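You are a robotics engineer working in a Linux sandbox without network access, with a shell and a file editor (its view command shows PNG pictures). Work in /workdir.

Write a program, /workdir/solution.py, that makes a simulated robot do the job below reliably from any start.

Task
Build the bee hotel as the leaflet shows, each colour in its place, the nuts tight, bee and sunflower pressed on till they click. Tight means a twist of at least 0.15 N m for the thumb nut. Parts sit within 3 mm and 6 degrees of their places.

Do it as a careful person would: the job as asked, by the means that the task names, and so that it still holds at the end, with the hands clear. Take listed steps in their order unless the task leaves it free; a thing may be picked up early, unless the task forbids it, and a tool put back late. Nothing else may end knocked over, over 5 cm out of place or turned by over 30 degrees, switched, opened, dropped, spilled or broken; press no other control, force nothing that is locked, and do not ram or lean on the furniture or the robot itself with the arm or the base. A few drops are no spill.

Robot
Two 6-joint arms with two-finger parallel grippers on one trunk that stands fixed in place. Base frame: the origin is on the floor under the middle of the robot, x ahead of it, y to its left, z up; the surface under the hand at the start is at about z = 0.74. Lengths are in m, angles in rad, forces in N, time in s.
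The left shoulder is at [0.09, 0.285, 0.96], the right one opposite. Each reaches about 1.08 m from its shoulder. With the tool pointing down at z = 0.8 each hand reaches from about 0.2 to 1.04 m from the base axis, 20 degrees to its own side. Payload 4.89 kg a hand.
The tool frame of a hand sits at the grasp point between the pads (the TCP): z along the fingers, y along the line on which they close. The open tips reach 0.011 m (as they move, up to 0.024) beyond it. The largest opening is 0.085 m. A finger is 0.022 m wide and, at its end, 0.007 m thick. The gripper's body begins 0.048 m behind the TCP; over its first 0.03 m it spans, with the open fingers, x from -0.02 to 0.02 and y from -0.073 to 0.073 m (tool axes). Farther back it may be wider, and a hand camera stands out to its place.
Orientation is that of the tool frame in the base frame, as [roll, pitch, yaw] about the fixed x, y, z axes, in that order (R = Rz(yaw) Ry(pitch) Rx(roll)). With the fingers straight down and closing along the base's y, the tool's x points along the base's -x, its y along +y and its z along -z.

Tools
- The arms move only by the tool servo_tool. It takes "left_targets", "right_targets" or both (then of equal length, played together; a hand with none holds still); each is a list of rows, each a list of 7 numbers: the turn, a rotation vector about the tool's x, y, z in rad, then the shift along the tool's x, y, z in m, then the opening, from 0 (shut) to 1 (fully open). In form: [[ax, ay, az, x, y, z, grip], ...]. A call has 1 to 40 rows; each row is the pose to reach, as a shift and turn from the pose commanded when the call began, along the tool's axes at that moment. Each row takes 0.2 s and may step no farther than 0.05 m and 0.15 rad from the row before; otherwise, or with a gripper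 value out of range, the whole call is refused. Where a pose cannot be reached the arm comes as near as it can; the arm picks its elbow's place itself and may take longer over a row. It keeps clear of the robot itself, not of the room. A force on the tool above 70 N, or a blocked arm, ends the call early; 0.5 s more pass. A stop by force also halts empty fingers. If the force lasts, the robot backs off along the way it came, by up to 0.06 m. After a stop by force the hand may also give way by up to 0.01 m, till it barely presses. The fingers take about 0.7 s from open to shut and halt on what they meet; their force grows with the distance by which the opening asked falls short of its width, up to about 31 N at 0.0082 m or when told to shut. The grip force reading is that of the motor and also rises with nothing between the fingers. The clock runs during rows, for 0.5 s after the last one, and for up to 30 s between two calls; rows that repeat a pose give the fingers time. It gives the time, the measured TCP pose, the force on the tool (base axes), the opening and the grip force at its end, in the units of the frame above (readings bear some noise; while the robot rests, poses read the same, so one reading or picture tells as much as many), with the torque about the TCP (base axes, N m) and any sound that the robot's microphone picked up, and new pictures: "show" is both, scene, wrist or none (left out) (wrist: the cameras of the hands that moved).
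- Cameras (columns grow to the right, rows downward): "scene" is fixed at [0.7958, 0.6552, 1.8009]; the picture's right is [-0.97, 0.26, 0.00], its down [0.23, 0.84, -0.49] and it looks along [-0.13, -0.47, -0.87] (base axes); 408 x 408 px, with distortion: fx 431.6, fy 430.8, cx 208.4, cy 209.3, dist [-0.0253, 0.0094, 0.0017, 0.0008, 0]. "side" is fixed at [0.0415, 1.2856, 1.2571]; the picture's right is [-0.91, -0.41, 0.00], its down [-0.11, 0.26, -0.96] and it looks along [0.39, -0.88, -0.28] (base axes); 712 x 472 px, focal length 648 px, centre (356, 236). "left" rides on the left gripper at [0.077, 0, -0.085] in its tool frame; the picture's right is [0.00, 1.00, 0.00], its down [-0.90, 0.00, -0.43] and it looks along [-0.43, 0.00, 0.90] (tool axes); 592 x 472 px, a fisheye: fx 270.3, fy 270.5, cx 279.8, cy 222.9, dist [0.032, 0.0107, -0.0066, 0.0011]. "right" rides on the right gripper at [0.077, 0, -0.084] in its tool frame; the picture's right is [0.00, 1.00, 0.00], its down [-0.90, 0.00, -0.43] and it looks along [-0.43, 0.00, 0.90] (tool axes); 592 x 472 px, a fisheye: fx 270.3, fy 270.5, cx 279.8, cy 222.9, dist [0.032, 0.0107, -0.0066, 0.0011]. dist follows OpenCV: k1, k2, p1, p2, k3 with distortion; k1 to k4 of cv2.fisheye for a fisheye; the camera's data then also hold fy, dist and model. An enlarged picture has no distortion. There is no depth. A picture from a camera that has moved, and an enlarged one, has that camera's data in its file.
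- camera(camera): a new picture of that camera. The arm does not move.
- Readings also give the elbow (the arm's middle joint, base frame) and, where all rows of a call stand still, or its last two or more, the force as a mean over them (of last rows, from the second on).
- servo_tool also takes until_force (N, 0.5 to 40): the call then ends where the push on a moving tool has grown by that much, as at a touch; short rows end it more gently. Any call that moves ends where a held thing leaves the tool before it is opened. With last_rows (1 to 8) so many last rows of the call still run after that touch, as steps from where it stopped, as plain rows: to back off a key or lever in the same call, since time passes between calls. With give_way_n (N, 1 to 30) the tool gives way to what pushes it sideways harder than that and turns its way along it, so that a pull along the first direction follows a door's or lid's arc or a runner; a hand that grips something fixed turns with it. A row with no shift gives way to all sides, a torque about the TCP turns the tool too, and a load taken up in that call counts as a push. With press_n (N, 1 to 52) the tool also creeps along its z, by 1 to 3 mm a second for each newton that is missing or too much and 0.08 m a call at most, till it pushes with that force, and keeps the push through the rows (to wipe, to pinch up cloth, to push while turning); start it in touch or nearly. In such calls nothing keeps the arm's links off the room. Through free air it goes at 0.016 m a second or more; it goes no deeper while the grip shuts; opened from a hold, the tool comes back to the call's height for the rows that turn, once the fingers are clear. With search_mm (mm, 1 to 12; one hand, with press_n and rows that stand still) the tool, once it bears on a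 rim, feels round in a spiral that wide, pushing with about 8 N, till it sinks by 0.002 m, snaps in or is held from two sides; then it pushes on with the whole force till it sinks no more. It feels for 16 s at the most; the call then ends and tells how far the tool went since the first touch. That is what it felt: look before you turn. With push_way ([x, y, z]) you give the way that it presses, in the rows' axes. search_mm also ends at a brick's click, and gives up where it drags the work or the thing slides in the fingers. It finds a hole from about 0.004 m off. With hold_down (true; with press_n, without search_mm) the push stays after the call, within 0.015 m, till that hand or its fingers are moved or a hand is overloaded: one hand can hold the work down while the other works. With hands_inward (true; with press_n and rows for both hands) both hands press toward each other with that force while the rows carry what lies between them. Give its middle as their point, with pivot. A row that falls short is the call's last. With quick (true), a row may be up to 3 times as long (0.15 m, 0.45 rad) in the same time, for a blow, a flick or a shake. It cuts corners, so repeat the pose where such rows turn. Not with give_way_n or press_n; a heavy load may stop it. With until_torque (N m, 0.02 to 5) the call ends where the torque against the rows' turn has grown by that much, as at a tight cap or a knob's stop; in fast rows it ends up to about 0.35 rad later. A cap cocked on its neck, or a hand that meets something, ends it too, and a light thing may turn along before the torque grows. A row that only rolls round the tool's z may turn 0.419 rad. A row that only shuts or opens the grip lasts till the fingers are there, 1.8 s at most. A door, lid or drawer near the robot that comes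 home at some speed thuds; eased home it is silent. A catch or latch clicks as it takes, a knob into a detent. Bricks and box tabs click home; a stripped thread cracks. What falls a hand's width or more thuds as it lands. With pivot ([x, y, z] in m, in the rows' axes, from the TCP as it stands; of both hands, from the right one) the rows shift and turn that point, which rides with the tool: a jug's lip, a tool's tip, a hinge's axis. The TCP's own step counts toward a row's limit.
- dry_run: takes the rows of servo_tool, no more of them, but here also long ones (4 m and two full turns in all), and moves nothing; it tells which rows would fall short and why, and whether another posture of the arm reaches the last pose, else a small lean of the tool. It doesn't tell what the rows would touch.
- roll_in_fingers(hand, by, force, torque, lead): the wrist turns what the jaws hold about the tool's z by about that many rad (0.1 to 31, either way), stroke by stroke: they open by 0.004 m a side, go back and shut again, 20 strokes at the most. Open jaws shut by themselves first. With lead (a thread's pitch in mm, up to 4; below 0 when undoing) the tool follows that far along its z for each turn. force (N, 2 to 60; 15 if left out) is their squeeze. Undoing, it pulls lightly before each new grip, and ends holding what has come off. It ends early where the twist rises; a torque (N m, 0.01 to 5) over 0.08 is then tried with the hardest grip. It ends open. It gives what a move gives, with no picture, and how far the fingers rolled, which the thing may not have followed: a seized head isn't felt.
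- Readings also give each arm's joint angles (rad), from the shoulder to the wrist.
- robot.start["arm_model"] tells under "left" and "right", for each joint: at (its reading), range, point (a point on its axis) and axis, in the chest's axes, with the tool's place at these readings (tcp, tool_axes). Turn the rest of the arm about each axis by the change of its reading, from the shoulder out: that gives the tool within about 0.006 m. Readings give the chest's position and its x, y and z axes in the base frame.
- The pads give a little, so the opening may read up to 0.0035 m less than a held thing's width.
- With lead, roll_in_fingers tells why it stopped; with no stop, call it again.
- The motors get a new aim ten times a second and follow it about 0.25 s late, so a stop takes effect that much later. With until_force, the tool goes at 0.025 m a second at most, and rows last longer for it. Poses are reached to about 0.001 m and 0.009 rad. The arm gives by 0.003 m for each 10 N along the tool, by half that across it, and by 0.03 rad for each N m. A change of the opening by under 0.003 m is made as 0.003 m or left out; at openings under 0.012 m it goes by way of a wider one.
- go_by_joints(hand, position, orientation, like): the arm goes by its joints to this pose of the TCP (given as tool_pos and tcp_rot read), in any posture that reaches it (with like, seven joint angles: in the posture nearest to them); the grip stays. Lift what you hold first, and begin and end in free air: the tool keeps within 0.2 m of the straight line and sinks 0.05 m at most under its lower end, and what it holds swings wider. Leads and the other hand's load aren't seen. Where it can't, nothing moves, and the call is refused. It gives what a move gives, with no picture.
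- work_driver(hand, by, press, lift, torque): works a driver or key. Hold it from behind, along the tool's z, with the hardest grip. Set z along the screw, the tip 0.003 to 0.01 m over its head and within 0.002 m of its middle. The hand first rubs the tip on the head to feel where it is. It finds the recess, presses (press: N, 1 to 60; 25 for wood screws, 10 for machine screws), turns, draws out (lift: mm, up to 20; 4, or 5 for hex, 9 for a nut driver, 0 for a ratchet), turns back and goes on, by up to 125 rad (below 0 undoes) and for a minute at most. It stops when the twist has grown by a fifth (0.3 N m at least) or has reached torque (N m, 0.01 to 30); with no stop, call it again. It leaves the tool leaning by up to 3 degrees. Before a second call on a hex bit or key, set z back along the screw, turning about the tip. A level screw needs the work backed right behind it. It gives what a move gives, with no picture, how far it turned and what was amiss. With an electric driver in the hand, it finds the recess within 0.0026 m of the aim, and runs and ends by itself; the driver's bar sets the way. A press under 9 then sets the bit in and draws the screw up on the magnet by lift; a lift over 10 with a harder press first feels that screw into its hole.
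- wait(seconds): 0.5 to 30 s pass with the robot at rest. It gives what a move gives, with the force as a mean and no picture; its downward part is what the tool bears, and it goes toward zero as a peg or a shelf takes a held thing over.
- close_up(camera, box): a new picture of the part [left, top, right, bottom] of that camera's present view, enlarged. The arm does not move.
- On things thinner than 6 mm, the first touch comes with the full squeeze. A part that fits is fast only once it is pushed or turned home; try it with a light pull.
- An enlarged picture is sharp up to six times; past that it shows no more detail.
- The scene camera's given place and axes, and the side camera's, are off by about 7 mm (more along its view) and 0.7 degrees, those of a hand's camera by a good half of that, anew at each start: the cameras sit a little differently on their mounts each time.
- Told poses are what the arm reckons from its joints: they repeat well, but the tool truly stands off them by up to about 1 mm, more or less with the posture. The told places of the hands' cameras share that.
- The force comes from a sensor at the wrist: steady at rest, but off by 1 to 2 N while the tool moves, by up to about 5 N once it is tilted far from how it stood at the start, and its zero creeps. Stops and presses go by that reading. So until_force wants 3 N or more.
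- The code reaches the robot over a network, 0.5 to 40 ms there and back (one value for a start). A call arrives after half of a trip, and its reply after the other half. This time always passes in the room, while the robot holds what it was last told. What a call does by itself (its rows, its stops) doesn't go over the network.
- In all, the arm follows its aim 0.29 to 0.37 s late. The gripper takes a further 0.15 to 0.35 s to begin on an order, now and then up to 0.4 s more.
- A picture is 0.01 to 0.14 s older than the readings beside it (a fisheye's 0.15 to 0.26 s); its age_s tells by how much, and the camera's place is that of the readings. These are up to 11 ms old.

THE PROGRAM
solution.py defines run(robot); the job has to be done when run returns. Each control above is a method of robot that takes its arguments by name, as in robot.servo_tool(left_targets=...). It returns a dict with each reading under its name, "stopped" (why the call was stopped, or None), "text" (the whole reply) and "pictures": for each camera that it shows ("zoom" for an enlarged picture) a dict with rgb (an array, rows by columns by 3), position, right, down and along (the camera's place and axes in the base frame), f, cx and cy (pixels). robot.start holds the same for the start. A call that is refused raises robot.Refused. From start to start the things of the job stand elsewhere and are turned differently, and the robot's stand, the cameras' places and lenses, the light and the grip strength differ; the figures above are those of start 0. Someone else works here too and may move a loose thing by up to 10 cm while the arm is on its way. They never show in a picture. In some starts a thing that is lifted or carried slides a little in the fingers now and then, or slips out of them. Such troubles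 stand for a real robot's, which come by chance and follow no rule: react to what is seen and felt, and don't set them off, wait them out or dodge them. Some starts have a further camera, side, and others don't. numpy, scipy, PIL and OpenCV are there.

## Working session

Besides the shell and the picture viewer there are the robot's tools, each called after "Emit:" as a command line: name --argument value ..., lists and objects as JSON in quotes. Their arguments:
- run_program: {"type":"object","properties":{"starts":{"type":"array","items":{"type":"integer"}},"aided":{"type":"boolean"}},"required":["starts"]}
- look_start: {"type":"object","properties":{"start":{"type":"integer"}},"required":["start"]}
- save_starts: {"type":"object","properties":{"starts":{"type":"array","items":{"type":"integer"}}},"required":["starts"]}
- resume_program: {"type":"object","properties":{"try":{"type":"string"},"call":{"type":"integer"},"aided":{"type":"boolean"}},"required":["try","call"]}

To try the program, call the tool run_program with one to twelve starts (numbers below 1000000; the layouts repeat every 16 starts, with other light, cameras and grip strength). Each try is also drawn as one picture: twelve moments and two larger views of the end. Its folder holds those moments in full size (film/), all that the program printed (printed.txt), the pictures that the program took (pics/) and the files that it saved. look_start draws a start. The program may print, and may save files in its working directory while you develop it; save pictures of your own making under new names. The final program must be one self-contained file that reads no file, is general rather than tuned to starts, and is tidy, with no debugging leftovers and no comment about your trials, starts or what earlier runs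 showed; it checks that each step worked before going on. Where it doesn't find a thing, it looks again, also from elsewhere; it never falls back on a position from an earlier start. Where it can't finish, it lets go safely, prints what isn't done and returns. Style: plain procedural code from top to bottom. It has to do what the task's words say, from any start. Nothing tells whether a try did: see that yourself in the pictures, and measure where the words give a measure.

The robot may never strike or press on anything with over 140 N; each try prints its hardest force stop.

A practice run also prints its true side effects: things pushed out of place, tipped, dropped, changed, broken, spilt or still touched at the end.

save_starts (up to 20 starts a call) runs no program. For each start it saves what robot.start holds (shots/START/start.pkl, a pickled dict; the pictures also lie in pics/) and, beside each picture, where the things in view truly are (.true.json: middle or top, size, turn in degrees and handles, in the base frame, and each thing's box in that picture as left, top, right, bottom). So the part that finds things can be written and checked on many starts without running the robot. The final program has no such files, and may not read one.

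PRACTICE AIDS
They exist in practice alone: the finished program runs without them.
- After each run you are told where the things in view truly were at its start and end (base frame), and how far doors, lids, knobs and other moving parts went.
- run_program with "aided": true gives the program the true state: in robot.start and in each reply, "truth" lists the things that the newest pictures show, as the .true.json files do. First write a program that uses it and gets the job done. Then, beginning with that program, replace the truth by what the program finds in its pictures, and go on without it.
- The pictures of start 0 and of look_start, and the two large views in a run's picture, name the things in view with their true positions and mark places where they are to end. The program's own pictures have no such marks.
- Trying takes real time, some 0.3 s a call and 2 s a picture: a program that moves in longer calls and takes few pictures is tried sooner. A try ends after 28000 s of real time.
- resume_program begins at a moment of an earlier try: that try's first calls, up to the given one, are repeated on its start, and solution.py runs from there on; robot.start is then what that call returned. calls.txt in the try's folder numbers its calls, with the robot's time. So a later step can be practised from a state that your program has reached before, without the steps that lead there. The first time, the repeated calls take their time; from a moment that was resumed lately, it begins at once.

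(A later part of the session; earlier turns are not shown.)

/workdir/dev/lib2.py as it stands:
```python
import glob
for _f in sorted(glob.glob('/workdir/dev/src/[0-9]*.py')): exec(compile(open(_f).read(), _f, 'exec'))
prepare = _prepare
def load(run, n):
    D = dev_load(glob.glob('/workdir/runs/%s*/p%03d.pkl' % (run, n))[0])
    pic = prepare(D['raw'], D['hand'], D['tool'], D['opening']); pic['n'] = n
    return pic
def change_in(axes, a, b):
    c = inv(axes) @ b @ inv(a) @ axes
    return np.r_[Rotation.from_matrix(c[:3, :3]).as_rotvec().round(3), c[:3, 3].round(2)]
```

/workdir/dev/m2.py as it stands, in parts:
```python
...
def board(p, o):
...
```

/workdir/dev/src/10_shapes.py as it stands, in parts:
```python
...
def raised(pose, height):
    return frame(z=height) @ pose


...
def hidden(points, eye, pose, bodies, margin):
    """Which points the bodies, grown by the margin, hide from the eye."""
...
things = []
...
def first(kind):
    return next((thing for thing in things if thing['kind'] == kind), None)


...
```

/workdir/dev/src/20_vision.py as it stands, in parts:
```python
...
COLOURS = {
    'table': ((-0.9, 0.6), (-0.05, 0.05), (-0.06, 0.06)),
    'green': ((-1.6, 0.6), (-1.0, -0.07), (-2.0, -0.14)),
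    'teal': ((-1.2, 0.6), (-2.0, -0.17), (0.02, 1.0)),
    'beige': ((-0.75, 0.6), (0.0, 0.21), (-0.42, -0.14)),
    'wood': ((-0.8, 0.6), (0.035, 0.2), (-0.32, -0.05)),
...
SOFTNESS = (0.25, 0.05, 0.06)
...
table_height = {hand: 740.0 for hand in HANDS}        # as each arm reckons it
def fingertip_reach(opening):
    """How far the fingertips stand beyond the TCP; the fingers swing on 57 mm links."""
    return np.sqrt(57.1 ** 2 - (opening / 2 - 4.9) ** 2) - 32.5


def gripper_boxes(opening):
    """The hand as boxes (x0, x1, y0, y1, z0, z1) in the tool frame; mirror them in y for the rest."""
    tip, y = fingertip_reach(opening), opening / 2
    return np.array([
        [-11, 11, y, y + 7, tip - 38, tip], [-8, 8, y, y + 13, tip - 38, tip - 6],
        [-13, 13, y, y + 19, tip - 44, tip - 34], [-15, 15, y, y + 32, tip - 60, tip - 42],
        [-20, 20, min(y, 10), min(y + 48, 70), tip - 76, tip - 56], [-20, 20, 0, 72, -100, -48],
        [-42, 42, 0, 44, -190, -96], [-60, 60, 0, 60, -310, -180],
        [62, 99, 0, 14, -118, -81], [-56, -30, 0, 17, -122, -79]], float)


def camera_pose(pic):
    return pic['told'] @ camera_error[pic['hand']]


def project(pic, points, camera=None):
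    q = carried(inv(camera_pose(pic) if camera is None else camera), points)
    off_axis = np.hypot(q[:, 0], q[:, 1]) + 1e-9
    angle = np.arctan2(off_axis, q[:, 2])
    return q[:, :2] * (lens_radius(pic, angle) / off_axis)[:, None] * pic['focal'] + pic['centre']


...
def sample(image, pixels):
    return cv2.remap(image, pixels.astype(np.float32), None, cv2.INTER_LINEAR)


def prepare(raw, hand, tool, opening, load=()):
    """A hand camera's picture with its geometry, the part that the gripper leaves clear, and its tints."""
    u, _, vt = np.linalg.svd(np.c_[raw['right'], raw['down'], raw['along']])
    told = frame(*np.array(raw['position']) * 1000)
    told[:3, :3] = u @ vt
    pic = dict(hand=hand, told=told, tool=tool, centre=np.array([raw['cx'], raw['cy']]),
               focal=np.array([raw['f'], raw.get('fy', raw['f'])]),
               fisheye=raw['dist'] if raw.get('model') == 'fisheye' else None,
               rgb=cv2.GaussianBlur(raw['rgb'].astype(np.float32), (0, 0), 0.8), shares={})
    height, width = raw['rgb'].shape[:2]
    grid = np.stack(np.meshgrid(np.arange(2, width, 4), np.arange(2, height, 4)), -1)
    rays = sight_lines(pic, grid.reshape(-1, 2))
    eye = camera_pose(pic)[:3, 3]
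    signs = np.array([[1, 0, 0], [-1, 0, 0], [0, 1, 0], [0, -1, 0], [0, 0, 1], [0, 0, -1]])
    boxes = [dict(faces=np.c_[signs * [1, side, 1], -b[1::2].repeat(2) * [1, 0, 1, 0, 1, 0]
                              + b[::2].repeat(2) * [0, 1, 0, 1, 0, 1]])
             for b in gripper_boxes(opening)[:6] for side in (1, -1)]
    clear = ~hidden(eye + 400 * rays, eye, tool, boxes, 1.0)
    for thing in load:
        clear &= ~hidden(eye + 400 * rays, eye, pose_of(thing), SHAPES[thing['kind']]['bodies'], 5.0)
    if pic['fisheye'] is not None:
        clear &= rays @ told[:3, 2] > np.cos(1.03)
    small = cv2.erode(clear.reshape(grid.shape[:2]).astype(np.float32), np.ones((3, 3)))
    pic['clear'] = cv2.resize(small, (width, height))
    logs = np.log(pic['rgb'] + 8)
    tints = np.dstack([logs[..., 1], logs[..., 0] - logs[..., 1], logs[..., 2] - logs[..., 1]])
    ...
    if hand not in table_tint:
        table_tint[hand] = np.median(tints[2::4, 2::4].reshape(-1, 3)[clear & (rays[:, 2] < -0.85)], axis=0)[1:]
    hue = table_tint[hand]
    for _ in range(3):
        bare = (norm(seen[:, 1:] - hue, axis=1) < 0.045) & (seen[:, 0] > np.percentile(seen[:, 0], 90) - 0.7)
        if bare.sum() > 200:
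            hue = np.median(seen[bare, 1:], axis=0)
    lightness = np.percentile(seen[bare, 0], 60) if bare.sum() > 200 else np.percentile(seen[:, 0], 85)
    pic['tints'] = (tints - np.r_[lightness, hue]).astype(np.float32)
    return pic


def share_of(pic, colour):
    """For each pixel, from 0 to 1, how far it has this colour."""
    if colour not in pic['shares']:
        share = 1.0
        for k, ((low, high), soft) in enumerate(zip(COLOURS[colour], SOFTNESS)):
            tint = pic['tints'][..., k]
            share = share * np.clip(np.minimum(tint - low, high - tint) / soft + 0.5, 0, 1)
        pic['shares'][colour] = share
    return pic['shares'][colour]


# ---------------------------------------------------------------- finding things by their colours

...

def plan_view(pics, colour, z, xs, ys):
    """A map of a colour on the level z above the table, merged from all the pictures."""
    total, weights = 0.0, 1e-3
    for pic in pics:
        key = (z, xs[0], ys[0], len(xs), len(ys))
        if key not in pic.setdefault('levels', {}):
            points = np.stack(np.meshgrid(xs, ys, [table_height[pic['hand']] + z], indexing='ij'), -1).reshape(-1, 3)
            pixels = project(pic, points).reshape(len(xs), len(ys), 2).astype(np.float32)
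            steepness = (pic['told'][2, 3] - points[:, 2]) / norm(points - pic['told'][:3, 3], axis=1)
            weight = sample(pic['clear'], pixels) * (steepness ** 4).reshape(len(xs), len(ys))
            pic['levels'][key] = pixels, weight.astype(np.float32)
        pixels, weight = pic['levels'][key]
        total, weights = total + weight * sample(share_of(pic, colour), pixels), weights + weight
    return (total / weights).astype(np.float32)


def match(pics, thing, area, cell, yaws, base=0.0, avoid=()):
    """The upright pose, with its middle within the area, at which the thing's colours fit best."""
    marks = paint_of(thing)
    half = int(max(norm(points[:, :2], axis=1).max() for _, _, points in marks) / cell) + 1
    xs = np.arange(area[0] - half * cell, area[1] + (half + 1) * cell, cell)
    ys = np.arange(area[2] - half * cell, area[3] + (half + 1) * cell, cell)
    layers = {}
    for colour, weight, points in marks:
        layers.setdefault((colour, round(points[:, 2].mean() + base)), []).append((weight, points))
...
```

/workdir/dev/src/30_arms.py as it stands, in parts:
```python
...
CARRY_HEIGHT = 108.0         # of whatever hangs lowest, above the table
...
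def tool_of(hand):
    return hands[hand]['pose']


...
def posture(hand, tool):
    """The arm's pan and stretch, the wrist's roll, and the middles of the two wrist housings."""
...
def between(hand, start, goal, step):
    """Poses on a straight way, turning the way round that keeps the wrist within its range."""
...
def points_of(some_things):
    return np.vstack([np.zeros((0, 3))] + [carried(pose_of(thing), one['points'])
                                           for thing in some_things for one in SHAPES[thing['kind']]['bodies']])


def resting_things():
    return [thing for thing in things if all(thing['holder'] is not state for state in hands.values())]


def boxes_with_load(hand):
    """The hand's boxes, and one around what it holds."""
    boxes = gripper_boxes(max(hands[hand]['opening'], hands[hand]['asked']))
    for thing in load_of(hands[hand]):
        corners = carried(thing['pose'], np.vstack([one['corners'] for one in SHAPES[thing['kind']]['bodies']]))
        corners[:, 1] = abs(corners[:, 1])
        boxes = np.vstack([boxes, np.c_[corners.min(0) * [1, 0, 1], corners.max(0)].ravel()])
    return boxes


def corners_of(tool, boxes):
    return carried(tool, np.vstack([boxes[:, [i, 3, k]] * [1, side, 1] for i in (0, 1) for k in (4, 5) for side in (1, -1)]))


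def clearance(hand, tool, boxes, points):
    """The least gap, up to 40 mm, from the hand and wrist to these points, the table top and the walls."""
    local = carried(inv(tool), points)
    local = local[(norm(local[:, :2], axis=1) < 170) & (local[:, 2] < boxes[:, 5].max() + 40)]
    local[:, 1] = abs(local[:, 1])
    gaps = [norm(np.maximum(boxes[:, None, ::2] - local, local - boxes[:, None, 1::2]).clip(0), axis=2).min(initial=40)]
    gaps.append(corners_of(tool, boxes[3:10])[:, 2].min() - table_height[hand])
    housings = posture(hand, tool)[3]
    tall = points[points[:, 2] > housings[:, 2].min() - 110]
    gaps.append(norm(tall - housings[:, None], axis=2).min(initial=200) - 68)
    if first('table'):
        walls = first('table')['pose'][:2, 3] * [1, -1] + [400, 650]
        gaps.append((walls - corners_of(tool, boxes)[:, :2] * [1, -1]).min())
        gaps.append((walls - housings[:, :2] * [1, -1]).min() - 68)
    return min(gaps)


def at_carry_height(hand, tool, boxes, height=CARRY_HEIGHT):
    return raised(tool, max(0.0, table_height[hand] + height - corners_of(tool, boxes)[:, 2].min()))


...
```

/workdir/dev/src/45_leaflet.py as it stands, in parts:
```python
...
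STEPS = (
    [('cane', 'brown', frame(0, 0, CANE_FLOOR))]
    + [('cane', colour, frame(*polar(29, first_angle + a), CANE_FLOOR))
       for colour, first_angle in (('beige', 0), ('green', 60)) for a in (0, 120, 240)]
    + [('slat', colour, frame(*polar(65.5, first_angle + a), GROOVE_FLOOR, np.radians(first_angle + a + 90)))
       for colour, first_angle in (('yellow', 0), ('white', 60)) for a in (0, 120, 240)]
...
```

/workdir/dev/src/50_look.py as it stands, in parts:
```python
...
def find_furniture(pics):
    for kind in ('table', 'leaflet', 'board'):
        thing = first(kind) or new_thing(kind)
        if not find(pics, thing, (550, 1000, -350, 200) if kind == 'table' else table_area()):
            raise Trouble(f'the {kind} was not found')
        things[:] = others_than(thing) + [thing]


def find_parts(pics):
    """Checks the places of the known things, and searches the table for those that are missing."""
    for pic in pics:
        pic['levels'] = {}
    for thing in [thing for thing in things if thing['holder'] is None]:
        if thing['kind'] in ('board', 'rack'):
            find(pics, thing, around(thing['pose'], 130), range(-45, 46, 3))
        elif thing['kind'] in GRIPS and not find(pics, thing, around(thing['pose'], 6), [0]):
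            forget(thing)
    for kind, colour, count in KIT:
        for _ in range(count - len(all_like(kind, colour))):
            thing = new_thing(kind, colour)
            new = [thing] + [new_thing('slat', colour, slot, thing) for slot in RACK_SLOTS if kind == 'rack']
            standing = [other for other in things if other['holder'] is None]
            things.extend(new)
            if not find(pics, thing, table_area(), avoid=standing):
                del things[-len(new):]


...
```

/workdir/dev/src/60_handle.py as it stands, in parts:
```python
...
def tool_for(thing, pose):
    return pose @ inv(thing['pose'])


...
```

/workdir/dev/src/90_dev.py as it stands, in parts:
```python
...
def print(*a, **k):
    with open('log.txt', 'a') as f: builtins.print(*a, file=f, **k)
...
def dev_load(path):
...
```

Emit:
run_program --starts '[24,25,26,27,28,29,30,31,32,33,34,35]'

```text
start 24: the program ran to its end; ended at 1397 s after 565 calls; force stops 0; side effects: none; picture: runs/020_start24/film.png
truly, at the start (base frame, m): hexagon back board middle [0.782, -0.069, 0.785], turned -93.0 degrees; brown bamboo cane middle [0.818, 0.228, 0.767], turned 136.0 degrees; beige bamboo cane middle [0.986, 0.187, 0.767], turned 103.0 degrees; green bamboo cane middle [0.786, 0.408, 0.767], turned -122.0 degrees; beige bamboo cane middle [0.735, 0.506, 0.767], turned 73.0 degrees; green bamboo cane middle [0.767, 0.333, 0.767], turned -144.0 degrees; beige bamboo cane middle [0.572, 0.252, 0.767], turned -16.0 degrees; green bamboo cane middle [0.77, 0.253, 0.767], turned 69.0 degrees; yellow wall slat middle [0.674, 0.168, 0.781], turned -93.0 degrees; yellow wall slat middle [0.716, 0.165, 0.781], turned -93.0 degrees; yellow wall slat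 middle [0.758, 0.163, 0.781], turned -93.0 degrees; white wall slat middle [0.569, -0.226, 0.781], turned -92.0 degrees; white wall slat middle [0.611, -0.227, 0.781], turned -92.0 degrees; white wall slat middle [0.653, -0.228, 0.781], turned -92.0 degrees; hexagon rim middle [0.616, -0.423, 0.747], turned -59.0 degrees; thumb nut middle [0.536, 0.087, 0.747], turned -79.0 degrees
truly, at the end (base frame, m): hexagon back board middle [0.781, -0.068, 0.785], turned -94.0 degrees; brown bamboo cane middle [0.768, -0.067, 0.783], turned 145.0 degrees; beige bamboo cane middle [0.743, -0.05, 0.783], turned 95.0 degrees; green bamboo cane middle [0.741, -0.08, 0.783], turned -124.0 degrees; beige bamboo cane middle [0.795, -0.054, 0.783], turned -96.0 degrees; green bamboo cane middle [0.791, -0.083, 0.783], turned -78.0 degrees; beige bamboo cane middle [0.766, -0.096, 0.783], turned 24.0 degrees; green bamboo cane middle [0.77, -0.037, 0.783], turned -19.0 degrees; yellow wall slat middle [0.762, -0.132, 0.779], turned -5.0 degrees; yellow wall slat middle [0.827, -0.039, 0.779], turned 116.0 degrees; yellow wall slat middle [0.714, -0.03, 0.779], turned -125.0 degrees; white wall slat middle [0.822, -0.104, 0.779], turned 56.0 degrees; white wall slat middle [0.773, -0.002, 0.779], turned 176.0 degrees; white wall slat middle [0.709, -0.095, 0.779], turned -65.0 degrees; hexagon rim middle [0.768, -0.067, 0.819], turned -94.0 degrees; thumb nut middle [0.741, -0.012, 0.828], turned -162.0 degrees

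start 25: the program ran to its end; ended at 787 s after 295 calls; force stops 0; side effects: none; picture: runs/020_start25/film.png
truly, at the start (base frame, m): hexagon back board middle [0.725, -0.151, 0.785], turned 115.0 degrees; brown bamboo cane middle [0.454, 0.02, 0.767], turned 77.0 degrees; beige bamboo cane middle [0.726, 0.371, 0.767], turned 167.0 degrees; green bamboo cane middle [0.517, 0.185, 0.767], turned -157.0 degrees; beige bamboo cane middle [0.969, 0.187, 0.767], turned -165.0 degrees; green bamboo cane middle [0.424, 0.231, 0.767], turned 158.0 degrees; beige bamboo cane middle [0.775, 0.396, 0.767], turned -152.0 degrees; green bamboo cane middle [0.53, 0.123, 0.767], turned -119.0 degrees; yellow wall slat middle [0.602, 0.065, 0.781], turned -76.0 degrees; yellow wall slat middle [0.642, 0.075, 0.781], turned -76.0 degrees; yellow wall slat middle [0.683, 0.086, 0.781], turned -76.0 degrees; white wall slat middle [0.577, -0.342, 0.781], turned -97.0 degrees; white wall slat middle [0.618, -0.347, 0.781], turned -97.0 degrees; white wall slat middle [0.66, -0.352, 0.781], turned -97.0 degrees; hexagon rim middle [0.624, -0.54, 0.747], turned -123.0 degrees; thumb nut middle [0.536, -0.162, 0.747], turned 149.0 degrees
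truly, at the end (base frame, m): hexagon back board middle [0.724, -0.151, 0.785], turned 115.0 degrees; brown bamboo cane middle [0.736, -0.145, 0.783], turned 72.0 degrees; beige bamboo cane middle [0.723, -0.119, 0.783], turned 73.0 degrees; green bamboo cane middle [0.748, -0.172, 0.783], turned -172.0 degrees; beige bamboo cane middle [0.765, -0.148, 0.783], turned -151.0 degrees; green bamboo cane middle [0.707, -0.143, 0.783], turned 100.0 degrees; beige bamboo cane middle [0.719, -0.17, 0.783], turned -112.0 degrees; green bamboo cane middle [0.752, -0.121, 0.783], turned 171.0 degrees; yellow wall slat middle [0.708, -0.086, 0.779], turned -155.0 degrees; yellow wall slat middle [0.698, -0.199, 0.779], turned -35.0 degrees; yellow wall slat middle [0.801, -0.151, 0.779], turned 85.0 degrees; white wall slat middle [0.671, -0.14, 0.779], turned -95.0 degrees; white wall slat middle [0.763, -0.205, 0.779], turned 25.0 degrees; white wall slat middle [0.773, -0.092, 0.779], turned 145.0 degrees; hexagon rim middle [0.445, 0.25, 0.747], turned -78.0 degrees; thumb nut middle [0.536, -0.162, 0.747], turned 149.0 degrees

start 26: the program ran to its end; ended at 1468 s after 587 calls; force stops 0; side effects: none; picture: runs/020_start26/film.png
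truly, at the start (base frame, m): hexagon back board middle [0.751, -0.045, 0.785], turned -90.0 degrees; brown bamboo cane middle [0.85, 0.327, 0.767], turned 92.0 degrees; beige bamboo cane middle [0.732, 0.152, 0.767], turned 3.0 degrees; green bamboo cane middle [0.694, 0.309, 0.767], turned 45.0 degrees; beige bamboo cane middle [0.78, 0.36, 0.767], turned -81.0 degrees; green bamboo cane middle [0.792, 0.158, 0.767], turned -179.0 degrees; beige bamboo cane middle [0.833, 0.148, 0.767], turned 83.0 degrees; green bamboo cane middle [0.839, 0.442, 0.767], turned 167.0 degrees; yellow wall slat middle [0.562, 0.143, 0.781], turned -82.0 degrees; yellow wall slat middle [0.603, 0.148, 0.781], turned -82.0 degrees; yellow wall slat middle [0.645, 0.154, 0.781], turned -82.0 degrees; white wall slat middle [0.667, -0.223, 0.781], turned -107.0 degrees; white wall slat middle [0.707, -0.235, 0.781], turned -107.0 degrees; white wall slat middle [0.747, -0.247, 0.781], turned -107.0 degrees; hexagon rim middle [0.74, -0.449, 0.747], turned -86.0 degrees; thumb nut middle [0.896, -0.077, 0.747], turned -146.0 degrees
truly, at the end (base frame, m): hexagon back board middle [0.748, -0.043, 0.785], turned -90.0 degrees; brown bamboo cane middle [0.735, -0.043, 0.783], turned 93.0 degrees; beige bamboo cane middle [0.734, -0.072, 0.783], turned 90.0 degrees; green bamboo cane middle [0.759, -0.057, 0.783], turned 109.0 degrees; beige bamboo cane middle [0.76, -0.028, 0.783], turned 145.0 degrees; green bamboo cane middle [0.735, -0.013, 0.783], turned 119.0 degrees; beige bamboo cane middle [0.709, -0.028, 0.783], turned 70.0 degrees; green bamboo cane middle [0.709, -0.057, 0.783], turned -158.0 degrees; yellow wall slat middle [0.734, -0.109, 0.779], turned 0.0 degrees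; yellow wall slat middle [0.791, -0.01, 0.779], turned 119.0 degrees; yellow wall slat middle [0.678, -0.009, 0.779], turned -120.0 degrees; white wall slat middle [0.791, -0.076, 0.779], turned 59.0 degrees; white wall slat middle [0.735, 0.022, 0.779], turned 179.0 degrees; white wall slat middle [0.677, -0.075, 0.779], turned -60.0 degrees; hexagon rim middle [0.735, -0.043, 0.819], turned -90.0 degrees; thumb nut middle [0.704, 0.011, 0.828], turned 173.0 degrees

start 27: the program did not end by itself; ended at 158 s after 52 calls; force stops 0; side effects: none; picture: runs/020_start27/film.png
truly, at the start (base frame, m): hexagon back board middle [0.734, -0.152, 0.785], turned 75.0 degrees; brown bamboo cane middle [0.687, 0.011, 0.767], turned 9.0 degrees; beige bamboo cane middle [0.831, 0.285, 0.767], turned 86.0 degrees; green bamboo cane middle [0.955, 0.062, 0.767], turned 29.0 degrees; beige bamboo cane middle [0.752, 0.275, 0.767], turned -94.0 degrees; green bamboo cane middle [1.05, 0.102, 0.767], turned -149.0 degrees; beige bamboo cane middle [0.57, 0.125, 0.767], turned -129.0 degrees; green bamboo cane middle [0.609, 0.228, 0.767], turned -15.0 degrees; yellow wall slat middle [0.759, 0.068, 0.781], turned -89.0 degrees; yellow wall slat middle [0.801, 0.069, 0.781], turned -89.0 degrees; yellow wall slat middle [0.843, 0.07, 0.781], turned -89.0 degrees; white wall slat middle [0.74, -0.329, 0.781], turned -90.0 degrees; white wall slat middle [0.782, -0.329, 0.781], turned -90.0 degrees; white wall slat middle [0.824, -0.329, 0.781], turned -90.0 degrees; hexagon rim middle [0.928, -0.527, 0.747], turned -26.0 degrees; thumb nut middle [0.892, -0.316, 0.747], turned 179.0 degrees
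truly, at the end (base frame, m): hexagon back board middle [0.734, -0.152, 0.785], turned 75.0 degrees; brown bamboo cane middle [0.687, 0.011, 0.767], turned 9.0 degrees; beige bamboo cane middle [0.831, 0.285, 0.767], turned 86.0 degrees; green bamboo cane middle [0.955, 0.062, 0.767], turned 29.0 degrees; beige bamboo cane middle [0.752, 0.275, 0.767], turned -94.0 degrees; green bamboo cane middle [1.05, 0.102, 0.767], turned -149.0 degrees; beige bamboo cane middle [0.57, 0.125, 0.767], turned -129.0 degrees; green bamboo cane middle [0.609, 0.228, 0.767], turned -15.0 degrees; yellow wall slat middle [0.759, 0.068, 0.781], turned -89.0 degrees; yellow wall slat middle [0.801, 0.069, 0.781], turned -89.0 degrees; yellow wall slat middle [0.843, 0.07, 0.781], turned -89.0 degrees; white wall slat middle [0.74, -0.329, 0.781], turned -90.0 degrees; white wall slat middle [0.782, -0.329, 0.781], turned -90.0 degrees; white wall slat middle [0.824, -0.329, 0.781], turned -90.0 degrees; hexagon rim middle [0.928, -0.527, 0.747], turned -26.0 degrees; thumb nut middle [0.892, -0.316, 0.747], turned 179.0 degrees

start 28: the program ran to its end; ended at 1409 s after 538 calls; force stops 0; side effects: none; picture: runs/020_start28/film.png
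truly, at the start (base frame, m): hexagon back board middle [0.746, -0.093, 0.785], turned -15.0 degrees; brown bamboo cane middle [0.885, 0.055, 0.767], turned 81.0 degrees; beige bamboo cane middle [0.701, 0.298, 0.767], turned -173.0 degrees; green bamboo cane middle [0.485, 0.005, 0.767], turned 87.0 degrees; beige bamboo cane middle [0.755, 0.272, 0.767], turned -114.0 degrees; green bamboo cane middle [0.571, 0.165, 0.767], turned 41.0 degrees; beige bamboo cane middle [0.66, 0.252, 0.767], turned -34.0 degrees; green bamboo cane middle [0.655, 0.335, 0.767], turned -53.0 degrees; yellow wall slat middle [0.739, 0.155, 0.781], turned -101.0 degrees; yellow wall slat middle [0.781, 0.147, 0.781], turned -101.0 degrees; yellow wall slat middle [0.822, 0.138, 0.781], turned -101.0 degrees; white wall slat middle [0.647, -0.304, 0.781], turned -103.0 degrees; white wall slat middle [0.688, -0.313, 0.781], turned -103.0 degrees; white wall slat middle [0.729, -0.323, 0.781], turned -103.0 degrees; hexagon rim middle [0.831, -0.564, 0.747], turned -177.0 degrees; thumb nut middle [0.908, 0.251, 0.747], turned -167.0 degrees
truly, at the end (base frame, m): hexagon back board middle [0.745, -0.093, 0.785], turned -15.0 degrees; brown bamboo cane middle [0.741, -0.106, 0.783], turned 78.0 degrees; beige bamboo cane middle [0.733, -0.078, 0.783], turned 142.0 degrees; green bamboo cane middle [0.762, -0.085, 0.783], turned -13.0 degrees; beige bamboo cane middle [0.722, -0.127, 0.783], turned -8.0 degrees; green bamboo cane middle [0.713, -0.099, 0.783], turned -9.0 degrees; beige bamboo cane middle [0.769, -0.113, 0.783], turned -89.0 degrees; green bamboo cane middle [0.749, -0.134, 0.783], turned 8.0 degrees; yellow wall slat middle [0.805, -0.122, 0.779], turned 75.0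 degrees; yellow wall slat middle [0.724, -0.043, 0.779], turned -165.0 degrees; yellow wall slat middle [0.696, -0.153, 0.779], turned -45.0 degrees; white wall slat middle [0.788, -0.059, 0.779], turned 136.0 degrees; white wall slat middle [0.678, -0.09, 0.779], turned -105.0 degrees; white wall slat middle [0.759, -0.169, 0.779], turned 15.0 degrees; hexagon rim middle [0.742, -0.106, 0.819], turned -14.0 degrees; thumb nut middle [0.785, -0.149, 0.828], turned -166.0 degrees

start 29: the simulator could not run this start; take another

start 30: the simulator could not run this start; take another

start 31: the simulator could not run this start; take another

start 32: the program ran to its end; ended at 1520 s after 602 calls; force stops 0; side effects: none; picture: runs/020_start32/film.png
truly, at the start (base frame, m): hexagon back board middle [0.478, -0.015, 0.785], turned 99.0 degrees; brown bamboo cane middle [0.801, 0.171, 0.767], turned 94.0 degrees; beige bamboo cane middle [0.724, 0.496, 0.767], turned 24.0 degrees; green bamboo cane middle [0.839, 0.285, 0.767], turned -66.0 degrees; beige bamboo cane middle [0.705, 0.413, 0.767], turned 133.0 degrees; green bamboo cane middle [0.452, 0.12, 0.767], turned -70.0 degrees; beige bamboo cane middle [0.739, -0.07, 0.767], turned -67.0 degrees; green bamboo cane middle [0.647, 0.432, 0.767], turned 101.0 degrees; yellow wall slat middle [0.616, 0.15, 0.781], turned -90.0 degrees; yellow wall slat middle [0.658, 0.15, 0.781], turned -90.0 degrees; yellow wall slat middle [0.7, 0.15, 0.781], turned -90.0 degrees; white wall slat middle [0.598, -0.182, 0.781], turned -95.0 degrees; white wall slat middle [0.639, -0.185, 0.781], turned -95.0 degrees; white wall slat middle [0.681, -0.188, 0.781],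 turned -95.0 degrees; hexagon rim middle [0.889, -0.457, 0.747], turned -28.0 degrees; thumb nut middle [0.806, 0.11, 0.747], turned -76.0 degrees
truly, at the end (base frame, m): hexagon back board middle [0.481, -0.015, 0.785], turned 98.0 degrees; brown bamboo cane middle [0.493, -0.013, 0.783], turned 92.0 degrees; beige bamboo cane middle [0.471, -0.031, 0.783], turned 36.0 degrees; green bamboo cane middle [0.517, 0.004, 0.783], turned 167.0 degrees; beige bamboo cane middle [0.49, 0.016, 0.783], turned 64.0 degrees; green bamboo cane middle [0.467, -0.002, 0.783], turned -56.0 degrees; beige bamboo cane middle [0.521, -0.024, 0.783], turned 76.0 degrees; green bamboo cane middle [0.498, -0.043, 0.783], turned 122.0 degrees; yellow wall slat middle [0.485, 0.052, 0.779], turned -172.0 degrees; yellow wall slat middle [0.443, -0.053, 0.779], turned -52.0 degrees; yellow wall slat middle [0.555, -0.038, 0.779], turned 68.0 degrees; white wall slat middle [0.433, 0.012, 0.779], turned -112.0 degrees; white wall slat middle [0.503, -0.078, 0.779], turned 8.0 degrees; white wall slat middle [0.545, 0.027, 0.779], turned 128.0 degrees; hexagon rim middle [0.494, -0.014, 0.819], turned 98.0 degrees; thumb nut middle [0.517, 0.044, 0.828], turned 124.0 degrees

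start 33: the simulator could not run this start; take another

start 34: the program ran to its end; ended at 1419 s after 546 calls; force stops 0; side effects: none; picture: runs/020_start34/film.png
truly, at the start (base frame, m): hexagon back board middle [0.627, -0.027, 0.785], turned 100.0 degrees; brown bamboo cane middle [0.758, 0.373, 0.767], turned 111.0 degrees; beige bamboo cane middle [0.856, 0.001, 0.767], turned -165.0 degrees; green bamboo cane middle [0.702, 0.364, 0.767], turned 78.0 degrees; beige bamboo cane middle [0.608, 0.141, 0.767], turned -85.0 degrees; green bamboo cane middle [0.671, 0.315, 0.767], turned -152.0 degrees; beige bamboo cane middle [0.868, 0.301, 0.767], turned 166.0 degrees; green bamboo cane middle [1.02, 0.231, 0.767], turned 73.0 degrees; yellow wall slat middle [0.726, 0.21, 0.781], turned -124.0 degrees; yellow wall slat middle [0.761, 0.186, 0.781], turned -124.0 degrees; yellow wall slat middle [0.795, 0.162, 0.781], turned -124.0 degrees; white wall slat middle [0.802, -0.2, 0.781], turned -88.0 degrees; white wall slat middle [0.844, -0.198, 0.781], turned -88.0 degrees; white wall slat middle [0.886, -0.197, 0.781], turned -88.0 degrees; hexagon rim middle [0.94, -0.418, 0.747], turned -24.0 degrees; thumb nut middle [0.929, 0.237, 0.747], turned 71.0 degrees
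truly, at the end (base frame, m): hexagon back board middle [0.628, -0.023, 0.785], turned 100.0 degrees; brown bamboo cane middle [0.641, -0.02, 0.783], turned 47.0 degrees; beige bamboo cane middle [0.619, -0.039, 0.783], turned -34.0 degrees; green bamboo cane middle [0.646, -0.049, 0.783], turned 119.0 degrees; beige bamboo cane middle [0.636, 0.008, 0.783], turned -151.0 degrees; green bamboo cane middle [0.614, -0.011, 0.783], turned 117.0 degrees; beige bamboo cane middle [0.668, -0.03, 0.783], turned 146.0 degrees; green bamboo cane middle [0.664, -0.001, 0.783], turned -53.0 degrees; yellow wall slat middle [0.629, 0.044, 0.779], turned -170.0 degrees; yellow wall slat middle [0.591, -0.062, 0.779], turned -50.0 degrees; yellow wall slat middle [0.703, -0.042, 0.779], turned 70.0 degrees; white wall slat middle [0.58, 0.002, 0.779], turned -110.0 degrees; white wall slat middle [0.653, -0.085, 0.779], turned 10.0 degrees; white wall slat middle [0.691, 0.022, 0.779], turned 130.0 degrees; hexagon rim middle [0.641, -0.02, 0.819], turned 100.0 degrees; thumb nut middle [0.662, 0.038, 0.828], turned -61.0 degrees

start 35: the simulator could not run this start; take another
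```

```bash
cd /workdir; python3 dev/dg.py 020 | cut -c1-200
```

```text
== 020_start24 grip ['25.7']
   in hand share 0.80 hits 68 [4.22 0.86 6.3 ] [-0.0088 -0.0092  0.006 ] (v044 call 110) <beige cane left 0.3>
   lowered True [-0.09  0.3   2.69] [0.3 0.3 1.1]  <beige cane left 0.3>
   [call 139] heard: thud  <green cane left 0.0>
   [call 139] stopped: stopped in row 21 (left hand): the held thing left the tool; the commanded pose is now the measured one  <green cane left 0.0>
   Trouble: the left hand was held up on its way: stopped in row 21 (left hand): the held thing left the tool; the commanded pose is now the measured one.  <green cane left 0.0>
   twists [0.08 0.09 0.12 0.12 0.11 0.09 0.17 0.16] z -2.8  <nut left 0.0 2.2>
   The bee hotel is built.  
== 020_start25 grip ['42.4']
   Trouble: the right hand has no clear way.  <rim right 0.0 2.7>
   Trouble: the right hand has no clear way.  <rim right 0.0 2.7>
   Trouble: the right hand has no clear way.  <rim right 0.0 2.7>
   Trouble: the right hand has no clear way.  <rim right 0.0 2.7>
   Trouble: the right hand has no clear way.  <rim right 0.0 2.7>
   Trouble: the right hand has no clear way.  <rim right 0.0 2.7>
   Trouble: the right hand has no clear way.  <rim right 0.0 2.7>
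   Trouble: the right hand has no clear way.  <rim right 0.0 2.7>
   Stopped, as the right hand has no clear way. Not done: rim, nut, nut, nut, sunflower, bee  <rim right 0.0 2.7>
   set down rim [445. 250. 739.]  <rim right 0.0 2.7>
== 020_start26 grip ['38.7']
   lowered True [ 0.   -0.29 27.36] [0.1 0.2 0.2]  <beige cane left 0.0>
   [call 125] stopped: stopped in row 7 (left hand): the held thing left the tool; the commanded pose is now the measured one  <green cane left 0.0>
   Trouble: the green cane did not come up.  <green cane left 0.0>
   in hand share 0.99 hits 72 [ 0.03 -0.12  4.18] [-0.0017 -0.0105 -0.0003] (v105 call 289) <white slat right 0.0>
   shares [0.64 0.64]  locate rim score 0.79 share 0.64 hits 183 [ 2.08 -0.7   0.76] -122.4 (v108 call 297) <rim right 0.0 2.6>
   shares [0.66 0.64]  locate rim score 0.63 share 0.66 hits 159 [ 0.13 -0.08  0.33] 0.0 (v110 call 301) <rim right 0.0 2.6>
   in hand share 0.76 hits 143 [-1.35 -0.3   3.83] [-0.0266  0.0032  0.0035] (v111 call 306) <rim right 0.0 2.6>
   set down nut [ 553. -150.  739.]  <nut right 0.15 10.3>
   set down nut [ 553. -150.  739.]  <nut left 0.3 12.7>
   The bee hotel is built.  
== 020_start27 grip []
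== 020_start28 grip ['34.1']
   lowered True [-0.    0.13  3.56] [-0.6  0.4  0.6]  <white slat right 0.0>
   set down nut [613. 175. 739.]  <nut left 0.0 8.6>
   in hand share 0.72 hits 23 [-2.11 -0.43  2.77] [-0.0001 -0.0855 -0.0001] (v128 call 503) <sunflower right 0.0 2.2>
   in hand share 0.67 hits 22 [ 0.87  0.12 -0.99] [ 0.0001  0.0114 -0.0013]  <sunflower right 0.0 2.2>
   in hand share 0.65 hits 20 [-0.16 -0.2  -1.58] [ 0.      0.1529 -0.0012] (v132 call 513) <sunflower right 0.0 2.2>
   fitted share 0.72 hits 42 [-0.89  0.04 -0.37] [0.72 0.72] (v134 call 520) <sunflower right 0.0 2.2>
   The bee hotel is built.  
== 020_start29 grip []
== 020_start30 grip []
== 020_start31 grip []
== 020_start32 grip ['42.1']
   [call 62] heard: thud  <brown cane left 0.0>
   [call 62] stopped: stopped in row 6 (left hand): the held thing left the tool; the commanded pose is now the measured one  <brown cane left 0.0>
   Trouble: the left hand was held up on its way: stopped in row 6 (left hand): the held thing left the tool; the commanded pose is now the measured one.  <brown cane left 0.0>
   in hand share 0.94 hits 72 [ 0.65 -0.02  5.57] [-0.001  -0.0137  0.0003] (v093 call 258) <white slat right 0.0>
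   lowered True [-0.07 -0.55  2.94] [0.3 0.5 1.2]  <white slat right 0.0>
   lowered True [-0.38  0.25  6.84] [-0.2  0.  -0.9]  <white slat right 0.0>
   [call 459] stopped: stopped in row 5 (left hand): the held thing left the tool; the commanded pose is now the measured one  <nut left 0.0 2.3>
   Trouble: the left hand was held up on its way: stopped in row 5 (left hand): the held thing left the tool; the commanded pose is now the measured one.  <nut left 0.0 2.3>
   find board 0.4 [492. -12.] 99.0  <nut left 0.0 2.3>
   in hand share 0.88 hits 35 [-0.31 -0.11  4.31] [ 0.001  -0.0188 -0.0062] (v155 call 571) <sunflower right 0.0 2.1>
   The bee hotel is built.  
== 020_start33 grip []
== 020_start34 grip ['35.7']
   lowered True [1.04 0.12 8.31] [-1.4  0.2 -0.4]  <white slat right 0.0>
   shares [0.67 0.68]  locate rim score 0.80 share 0.68 hits 187 [ 0.08 -0.05  0.05] -0.0 (v095 call 263) <rim right 0.0 2.6>
   shares [0. 0. 0.]  locate bee score -0.02 share 0.00 hits 0 [-3.3  -4.7   0.01] 120.0 (v131 call 500) <bee left 0.0 4.6>
   Trouble: the bee is not where it was.  <bee left 0.0 4.6>
   find board 0.39 [639. -18.] 100.0  <bee left 0.0 4.6>
   find bee 0.0 [ 533. -264.] 150.0  <bee left 0.0 4.6>
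   The bee hotel is built.  
== 020_start35 grip []
```

```bash
cd /workdir; free -m; nproc; for s in 27 29 30 31 33 35; do echo "== $s"; ls runs/020_start$s | grep -v '^[pv][0-9]' | tr '\n' ' '; ls runs/020_start$s | grep -c '^p[0-9]'; tail -n 3 runs/020_start$s/printed.txt 2>/dev/null| cut -c1-200; tail -n 2 runs/020_start$s/log.txt | cut -c1-160; done; cat /sys/fs/cgroup/memory.max /sys/fs/cgroup/memory.events 2>/dev/null
```

```text
               total        used        free      shared  buff/cache   available
Mem:            3984         363        2980          13         869        3621
Swap:              0           0           0
2
== 27
calls.txt film film.png log.txt pics printed.txt solution.py 26
  find nut 0.79 [998. 158.] 0.0
  find nut 0.68 [ 888. -316.] 0.0
== 29
log.txt pics printed.txt solution.py 20
  view share 0.95 hits 599
calibrated right 6 [-0.0027  0.0041  0.0031] [ 1.85 -3.65  4.93] [ 0.001 -0.    -0.048  3.85  -3.134 -1.077] 0.122
== 30
log.txt pics printed.txt solution.py 26
  find yellow rack 0.66 [760.  87.] -90.0
  find white rack 0.66 [ 817. -357.] -95.0
== 31
log.txt pics printed.txt solution.py 19
  view share 0.94 hits 559
  view share 0.96 hits 589
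== 33
log.txt pics printed.txt solution.py 26
  find yellow rack 0.68 [723. 109.] -90.0
  find white rack 0.71 [ 756. -308.] -65.0
== 35
log.txt pics printed.txt solution.py 26
  find beige cane 0.84 [440. 400.] 0.0
  find beige cane 0.8 [642. 390.] 0.0
```

```bash
cd /workdir; grep -A30 'pick rim' runs/020_start25/log.txt | grep -v '(v' | tail -22 | cut -c1-160; for s in 24 26 32; do echo == $s; grep -A26 'left the tool; the commanded pose is now the measured one$' runs/020_start$s/log.txt | grep -v '(v' | grep -E 'heard|Trouble|find.*(cane|nut)|pick|state' | cut -c1-110; done
```

```text
Trouble: the right hand has no clear way.
  [state at call 263]
Trouble: the right hand has no clear way.
  [state at call 266]
Trouble: the right hand has no clear way.
  [state at call 269]
Trouble: the right hand has no clear way.
  [state at call 272]
Trouble: the right hand has no clear way.
  [state at call 275]
Trouble: the right hand has no clear way.
  [state at call 278]
Trouble: the right hand has no clear way.
  [state at call 281]
Trouble: the right hand has no clear way.
  [state at call 284]
Stopped, as the right hand has no clear way. Not done: rim, nut, nut, nut, sunflower, bee
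set down rim [445. 250. 739.]
  in hand share 0.95 hits 175 [ 0.15  0.08 -0.31] [-0.0014 -0.0005 -0.0017]
  lowered False [-0.25 -0.38  3.09] [-1.  -0.1 -0.6]
    [call 292] stopped: stopped in row 5 (right hand): touch
  lowered True [0.04 0.97 0.19] [-0.8  0.  -0.2]
== 24
Trouble: the left hand was held up on its way: stopped in row 21 (left hand): the held thing left the tool; th
  [state at call 139]
  find green cane 0.6 [784. 408.] 0.0
  find nut 0.83 [536.  88.] 0.0
  find nut 0.82 [498. -40.] 0.0
  find nut 0.81 [874. 128.] 0.0
  find green cane 0.59 [768.  52.] 0.0
pick green cane left 0.0 3.1 True [768.  52.]
== 26
Trouble: the green cane did not come up.
  [state at call 125]
  find green cane 0.66 [792. 158.] 0.0
  find green cane 0.63 [838. 442.] 0.0
  find nut 0.86 [894. 416.] 0.0
  find nut 0.77 [894. -76.] 0.0
  find nut 0.63 [996. 206.] 0.0
  find green cane 0.75 [692. 310.] 0.0
pick green cane left 0.0 3.4 True [692. 310.]
== 32
Trouble: the left hand was held up on its way: stopped in row 6 (left hand): the held thing left the tool; the
  [state at call 62]
  find green cane 0.63 [452. 120.] 0.0
  find green cane 0.62 [646. 430.] 0.0
  find green cane 0.6 [838. 284.] 0.0
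  find beige cane 0.76 [706. 412.] 0.0
  find beige cane 0.72 [738. -72.] 0.0
  find beige cane 0.72 [724. 494.] 0.0
  find nut 0.88 [516. 132.] 0.0
  find nut 0.88 [804. 108.] 0.0
  find nut 0.89 [682. 258.] 0.0
  find brown cane 0.58 [802. 170.] 0.0
pick brown cane left 0.0 1.6 True [802. 170.]
Trouble: the left hand was held up on its way: stopped in row 5 (left hand): the held thing left the tool; the
  [state at call 459]
  find nut 0.86 [804. 108.] 0.0
pick nut left 0.0 2.3 True [804. 108.]
```

```bash
cd /workdir
cd dev; cat > t7.py <<'EOF'
import resource, time
exec(open('/workdir/dev/lib2.py').read()); print = builtins.print
rss = lambda: resource.getrusage(resource.RUSAGE_SELF).ru_maxrss // 1024
print('base', rss()); pics = []; t0 = time.process_time()
for n in range(3, 15):
    D = dev_load('/workdir/runs/020_start24/p%03d.pkl' % n); pics.append(prepare(D['raw'], D['hand'], D['tool'], D['opening']))
print('pics', rss(), time.process_time() - t0)
things[:] = []; find_furniture(pics); print('furniture', rss(), time.process_time() - t0)
D = dev_load('/workdir/runs/020_start24/state0053.pkl'); things[:] = [t for t in things if t['kind'] in ('table', 'leaflet', 'board')]
find_parts(pics); print('parts', rss(), time.process_time() - t0)
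EOF
python3 t7.py > /tmp/t7_old.txt; grep -v find /tmp/t7_old.txt
cat > t8.py <<'EOF'
exec(open('/workdir/dev/lib2.py').read()); print = builtins.print
dev_load('/workdir/runs/020_start25/state0263.pkl')
h = 'right'; rim = first('rim'); board = first('board'); place = STEPS[13][2]
print(tool_of(h).round(2), first('table')['pose'][:3, 3], first('leaflet')['pose'][:3, 3], board['pose'][:3, 3])
goal = raised(tool_for(rim, board['pose'] @ place), CARRY_HEIGHT - 8 - 72 + 10); print(goal.round(2))
boxes = boxes_with_load(h); print(boxes[-1]); points = points_of(resting_things())
for pose in between(h, at_carry_height(h, tool_of(h), boxes), at_carry_height(h, goal, boxes), 40):
    print(pose[:3, 3].round(), np.round(posture(h, pose)[:3], 2), round(clearance(h, pose, boxes, points), 1), corners_of(pose, boxes)[:, 1].min().round())
EOF
python3 t8.py
```

```text
base 81
pics 190 0.7209043909999999
furniture 339 3.5068652399999998
parts 959 23.509459364
[[  -0.89   -0.45    0.    596.5 ]
 [  -0.45    0.89    0.   -483.8 ]
 [  -0.      0.     -1.    784.2 ]
 [   0.      0.      0.      1.  ]] [ 680. -140.  740.] [ 880. -145.  740.] [ 735.72604396 -145.32829513  738.89080138]
[[   0.08    1.      0.    797.45]
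 [   1.     -0.08   -0.   -150.71]
 [  -0.      0.     -1.    873.89]
 [   0.      0.      0.      1.  ]]
[-89.89259278  90.25813599   0.         140.06592565   9.74631747  25.11173613]
[ 608. -464.  873.] [ -0.33 460.48   0.67] 40.0 -626.0
[ 620. -445.  873.] [ -0.29 470.72   0.51] 40.0 -601.0
[ 632. -425.  873.] [ -0.25 481.68   0.34] 40.0 -573.0
[ 644. -405.  873.] [ -0.21 493.32   0.18] 40.0 -548.0
[ 656. -386.  873.] [ -0.17 505.62   0.01] 40.0 -538.0
[ 667. -366.  873.] [ -0.13 518.52  -0.15] 39.3 -526.0
[ 679. -347.  873.] [ -0.1  531.99  -0.31] 37.5 -511.0
[ 691. -327.  873.] [ -0.07 546.    -0.47] 19.5 -493.0
[ 703. -307.  873.] [ -0.03 560.51  -0.62] 21.1 -473.0
[ 715. -288.  873.] [ -0.   575.5   -0.78] 19.6 -451.0
[ 727. -268.  874.] [  0.03 590.92  -0.93] 19.6 -425.0
[ 738. -249.  874.] [  0.05 606.76  -1.09] 19.6 -398.0
[ 750. -229.  874.] [  0.08 622.98  -1.24] 19.5 -368.0
[ 762. -209.  874.] [  0.11 639.56  -1.39] 19.6 -336.0
[ 774. -190.  874.] [  0.13 656.47  -1.54] 16.0 -302.0
[ 786. -170.  874.] [  0.16 673.7   -1.69] 11.2 -266.0
[ 797. -151.  874.] [  0.18 691.22  -1.83] 0.0 -252.0
```

```bash
cd /workdir/dev; cp -r src src_old2; python3 - <<'EOF'
p='src/20_vision.py'; s=open(p).read()
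old=s[s.index("def plan_view("):s.index("def match(")]
new='''def plan_view(pics, colour, z, xs, ys):
    """A map of a colour on the level z above the table, merged from all the pictures."""
    knots = [np.linspace(axis[0], axis[-1], len(axis) // 5 + 2) for axis in (xs, ys)]
    among_knots = np.dstack(np.meshgrid(np.linspace(0, len(knots[1]) - 1, len(ys)), np.linspace(0, len(knots[0]) - 1, len(xs))))
    total, weights = 0.0, 1e-3
    for pic in pics:
        points = np.stack(np.meshgrid(*knots, [table_height[pic['hand']] + z], indexing='ij'), -1).reshape(-1, 3)
        steepness = (pic['told'][2, 3] - points[:, 2]) / norm(points - pic['told'][:3, 3], axis=1)
        at_knots = np.c_[project(pic, points), steepness ** 4].reshape(len(knots[0]), -1, 3)
        at_cells = sample(at_knots.astype(np.float32), among_knots)
        weight = sample(pic['clear'], at_cells[..., :2]) * at_cells[..., 2]
        total, weights = total + weight * sample(share_of(pic, colour), at_cells[..., :2]), weights + weight
    return total / weights


'''
s=s.replace(old,new)
old=s[s.index("def share_of("):s.index("# ---------------------------------------------------------------- finding things by")]
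new='''def share_of(pic, colour):
    """For each pixel, from 0 to 1, how far it has this colour."""
    share = 1.0
    for tint, (low, high), soft in zip(pic['tints'], COLOURS[colour], SOFTNESS):
        share = share * np.clip(np.minimum(tint - low, high - tint) / soft + 0.5, 0, 1)
    return share


'''
s=s.replace(old,new)
s=s.replace("(0, 0), 0.8), shares={})","(0, 0), 0.8))")
s=s.replace("pic['tints'] = (tints - np.r_[lightness, hue]).astype(np.float32)","pic['tints'] = cv2.split((tints - np.r_[lightness, hue]).astype(np.float32))")
old=s[s.index("def gripper_boxes("):s.index("def camera_pose(")]
new='''def gripper_boxes(opening):
    """The hand as boxes (x0, x1, y0, y1, z0, z1) in the tool frame, from the two pads back to the wrist."""
    tip, y = fingertip_reach(opening), opening / 2
    finger = [(11, y, y + 7, tip - 38, tip), (8, y, y + 13, tip - 38, tip - 6), (13, y, y + 19, tip - 44, tip - 34),
              (15, y, y + 32, tip - 60, tip - 42), (20, min(y, 10), min(y + 48, 70), tip - 76, tip - 56)]
    return np.array([[-x, x, *sorted((side * y0, side * y1)), z0, z1] for x, y0, y1, z0, z1 in finger for side in (1, -1)]
                    + [[-20, 20, -72, 72, -100, -48], [-42, 42, -44, 44, -190, -96], [-60, 60, -60, 60, -310, -180],
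                       [62, 99, -14, 14, -118, -81], [-56, -30, -17, 17, -122, -79]])


'''
s=s.replace(old,new)
old=s[s.index("    signs = np.array([[1, 0, 0]"):s.index("    clear = ~hidden(")]
new='''    boxes = [dict(faces=np.c_[np.vstack([np.eye(3), -np.eye(3)]), np.r_[-box[1::2], box[::2]]])
             for box in gripper_boxes(opening)[:11]]
'''
s=s.replace(old,new)
open(p,'w').write(s)

p='src/30_arms.py'; s=open(p).read()
s=s.replace("""        corners[:, 1] = abs(corners[:, 1])
        boxes = np.vstack([boxes, np.c_[corners.min(0) * [1, 0, 1], corners.max(0)].ravel()])
""","""        boxes = np.vstack([boxes, np.c_[corners.min(0), corners.max(0)].ravel()])
""")
s=s.replace("""np.vstack([boxes[:, [i, 3, k]] * [1, side, 1] for i in (0, 1) for k in (4, 5) for side in (1, -1)]))""","""np.vstack([boxes[:, [i, j, k]] for i in (0, 1) for j in (2, 3) for k in (4, 5)]))""")
s=s.replace("    local[:, 1] = abs(local[:, 1])\n","")
s=s.replace("corners_of(tool, boxes[3:10])","corners_of(tool, boxes[6:15])")
open(p,'w').write(s)
p='src/50_look.py'; s=open(p).read()
s=s.replace("""    for pic in pics:
        pic['levels'] = {}
""","")
open(p,'w').write(s)
EOF
python3 t7.py > /tmp/t7_new.txt; grep -v find /tmp/t7_new.txt; paste <(grep find /tmp/t7_old.txt | cut -c7-) <(grep find /tmp/t7_new.txt| cut -c7-); python3 t8.py | tail -3
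```

```text
base 80
pics 200 0.723557786
furniture 202 1.7874809829999998
parts 232 13.910679178
 table 0.88 [740. -50.] 0.0	 table 0.87 [740. -50.] 0.0
 leaflet 0.84 [920. -85.] 2.0	 leaflet 0.83 [920. -90.] 2.0
 board 0.76 [770. -70.] -90.0	 board 0.76 [770. -70.] -90.0
 board 0.84 [769. -67.] -93.0	 board 0.84 [769. -67.] -93.0
 rim 0.83 [ 614. -424.] 0.0	 rim 0.83 [ 614. -424.] 0.0
 yellow rack 0.68 [715. 164.] -95.0	 yellow rack 0.68 [715. 164.] -95.0
 white rack 0.71 [ 610. -229.] -90.0	 white rack 0.71 [ 610. -229.] -90.0
 green cane 0.61 [766. 334.] 0.0	 green cane 0.6 [766. 334.] 0.0
 green cane 0.6 [784. 408.] 0.0	 green cane 0.6 [784. 408.] 0.0
 green cane 0.57 [770. 252.] 0.0	 green cane 0.57 [770. 252.] 0.0
 brown cane 0.51 [816. 228.] 0.0	 brown cane 0.51 [816. 228.] 0.0
 beige cane 0.74 [572. 252.] 0.0	 beige cane 0.74 [572. 252.] 0.0
 beige cane 0.67 [734. 504.] 0.0	 beige cane 0.67 [734. 504.] 0.0
 beige cane 0.52 [984. 186.] 0.0	 beige cane 0.52 [984. 186.] 0.0
 sunflower 0.71 [ 786. -294.] 0.0	 sunflower 0.71 [ 786. -294.] 0.0
 nut 0.82 [536.  88.] 0.0	 nut 0.83 [536.  88.] 0.0
 nut 0.82 [498. -42.] 0.0	 nut 0.82 [498. -40.] 0.0
 nut 0.82 [874. 128.] 0.0	 nut 0.81 [874. 128.] 0.0
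 bee 0.47 [ 846. -316.] 120.0	 bee 0.47 [ 846. -316.] 120.0
[ 774. -190.  874.] [  0.13 656.47  -1.54] 19.6 -302.0
[ 786. -170.  874.] [  0.16 673.7   -1.69] 19.6 -266.0
[ 797. -151.  874.] [  0.18 691.22  -1.83] 19.7 -242.0
```

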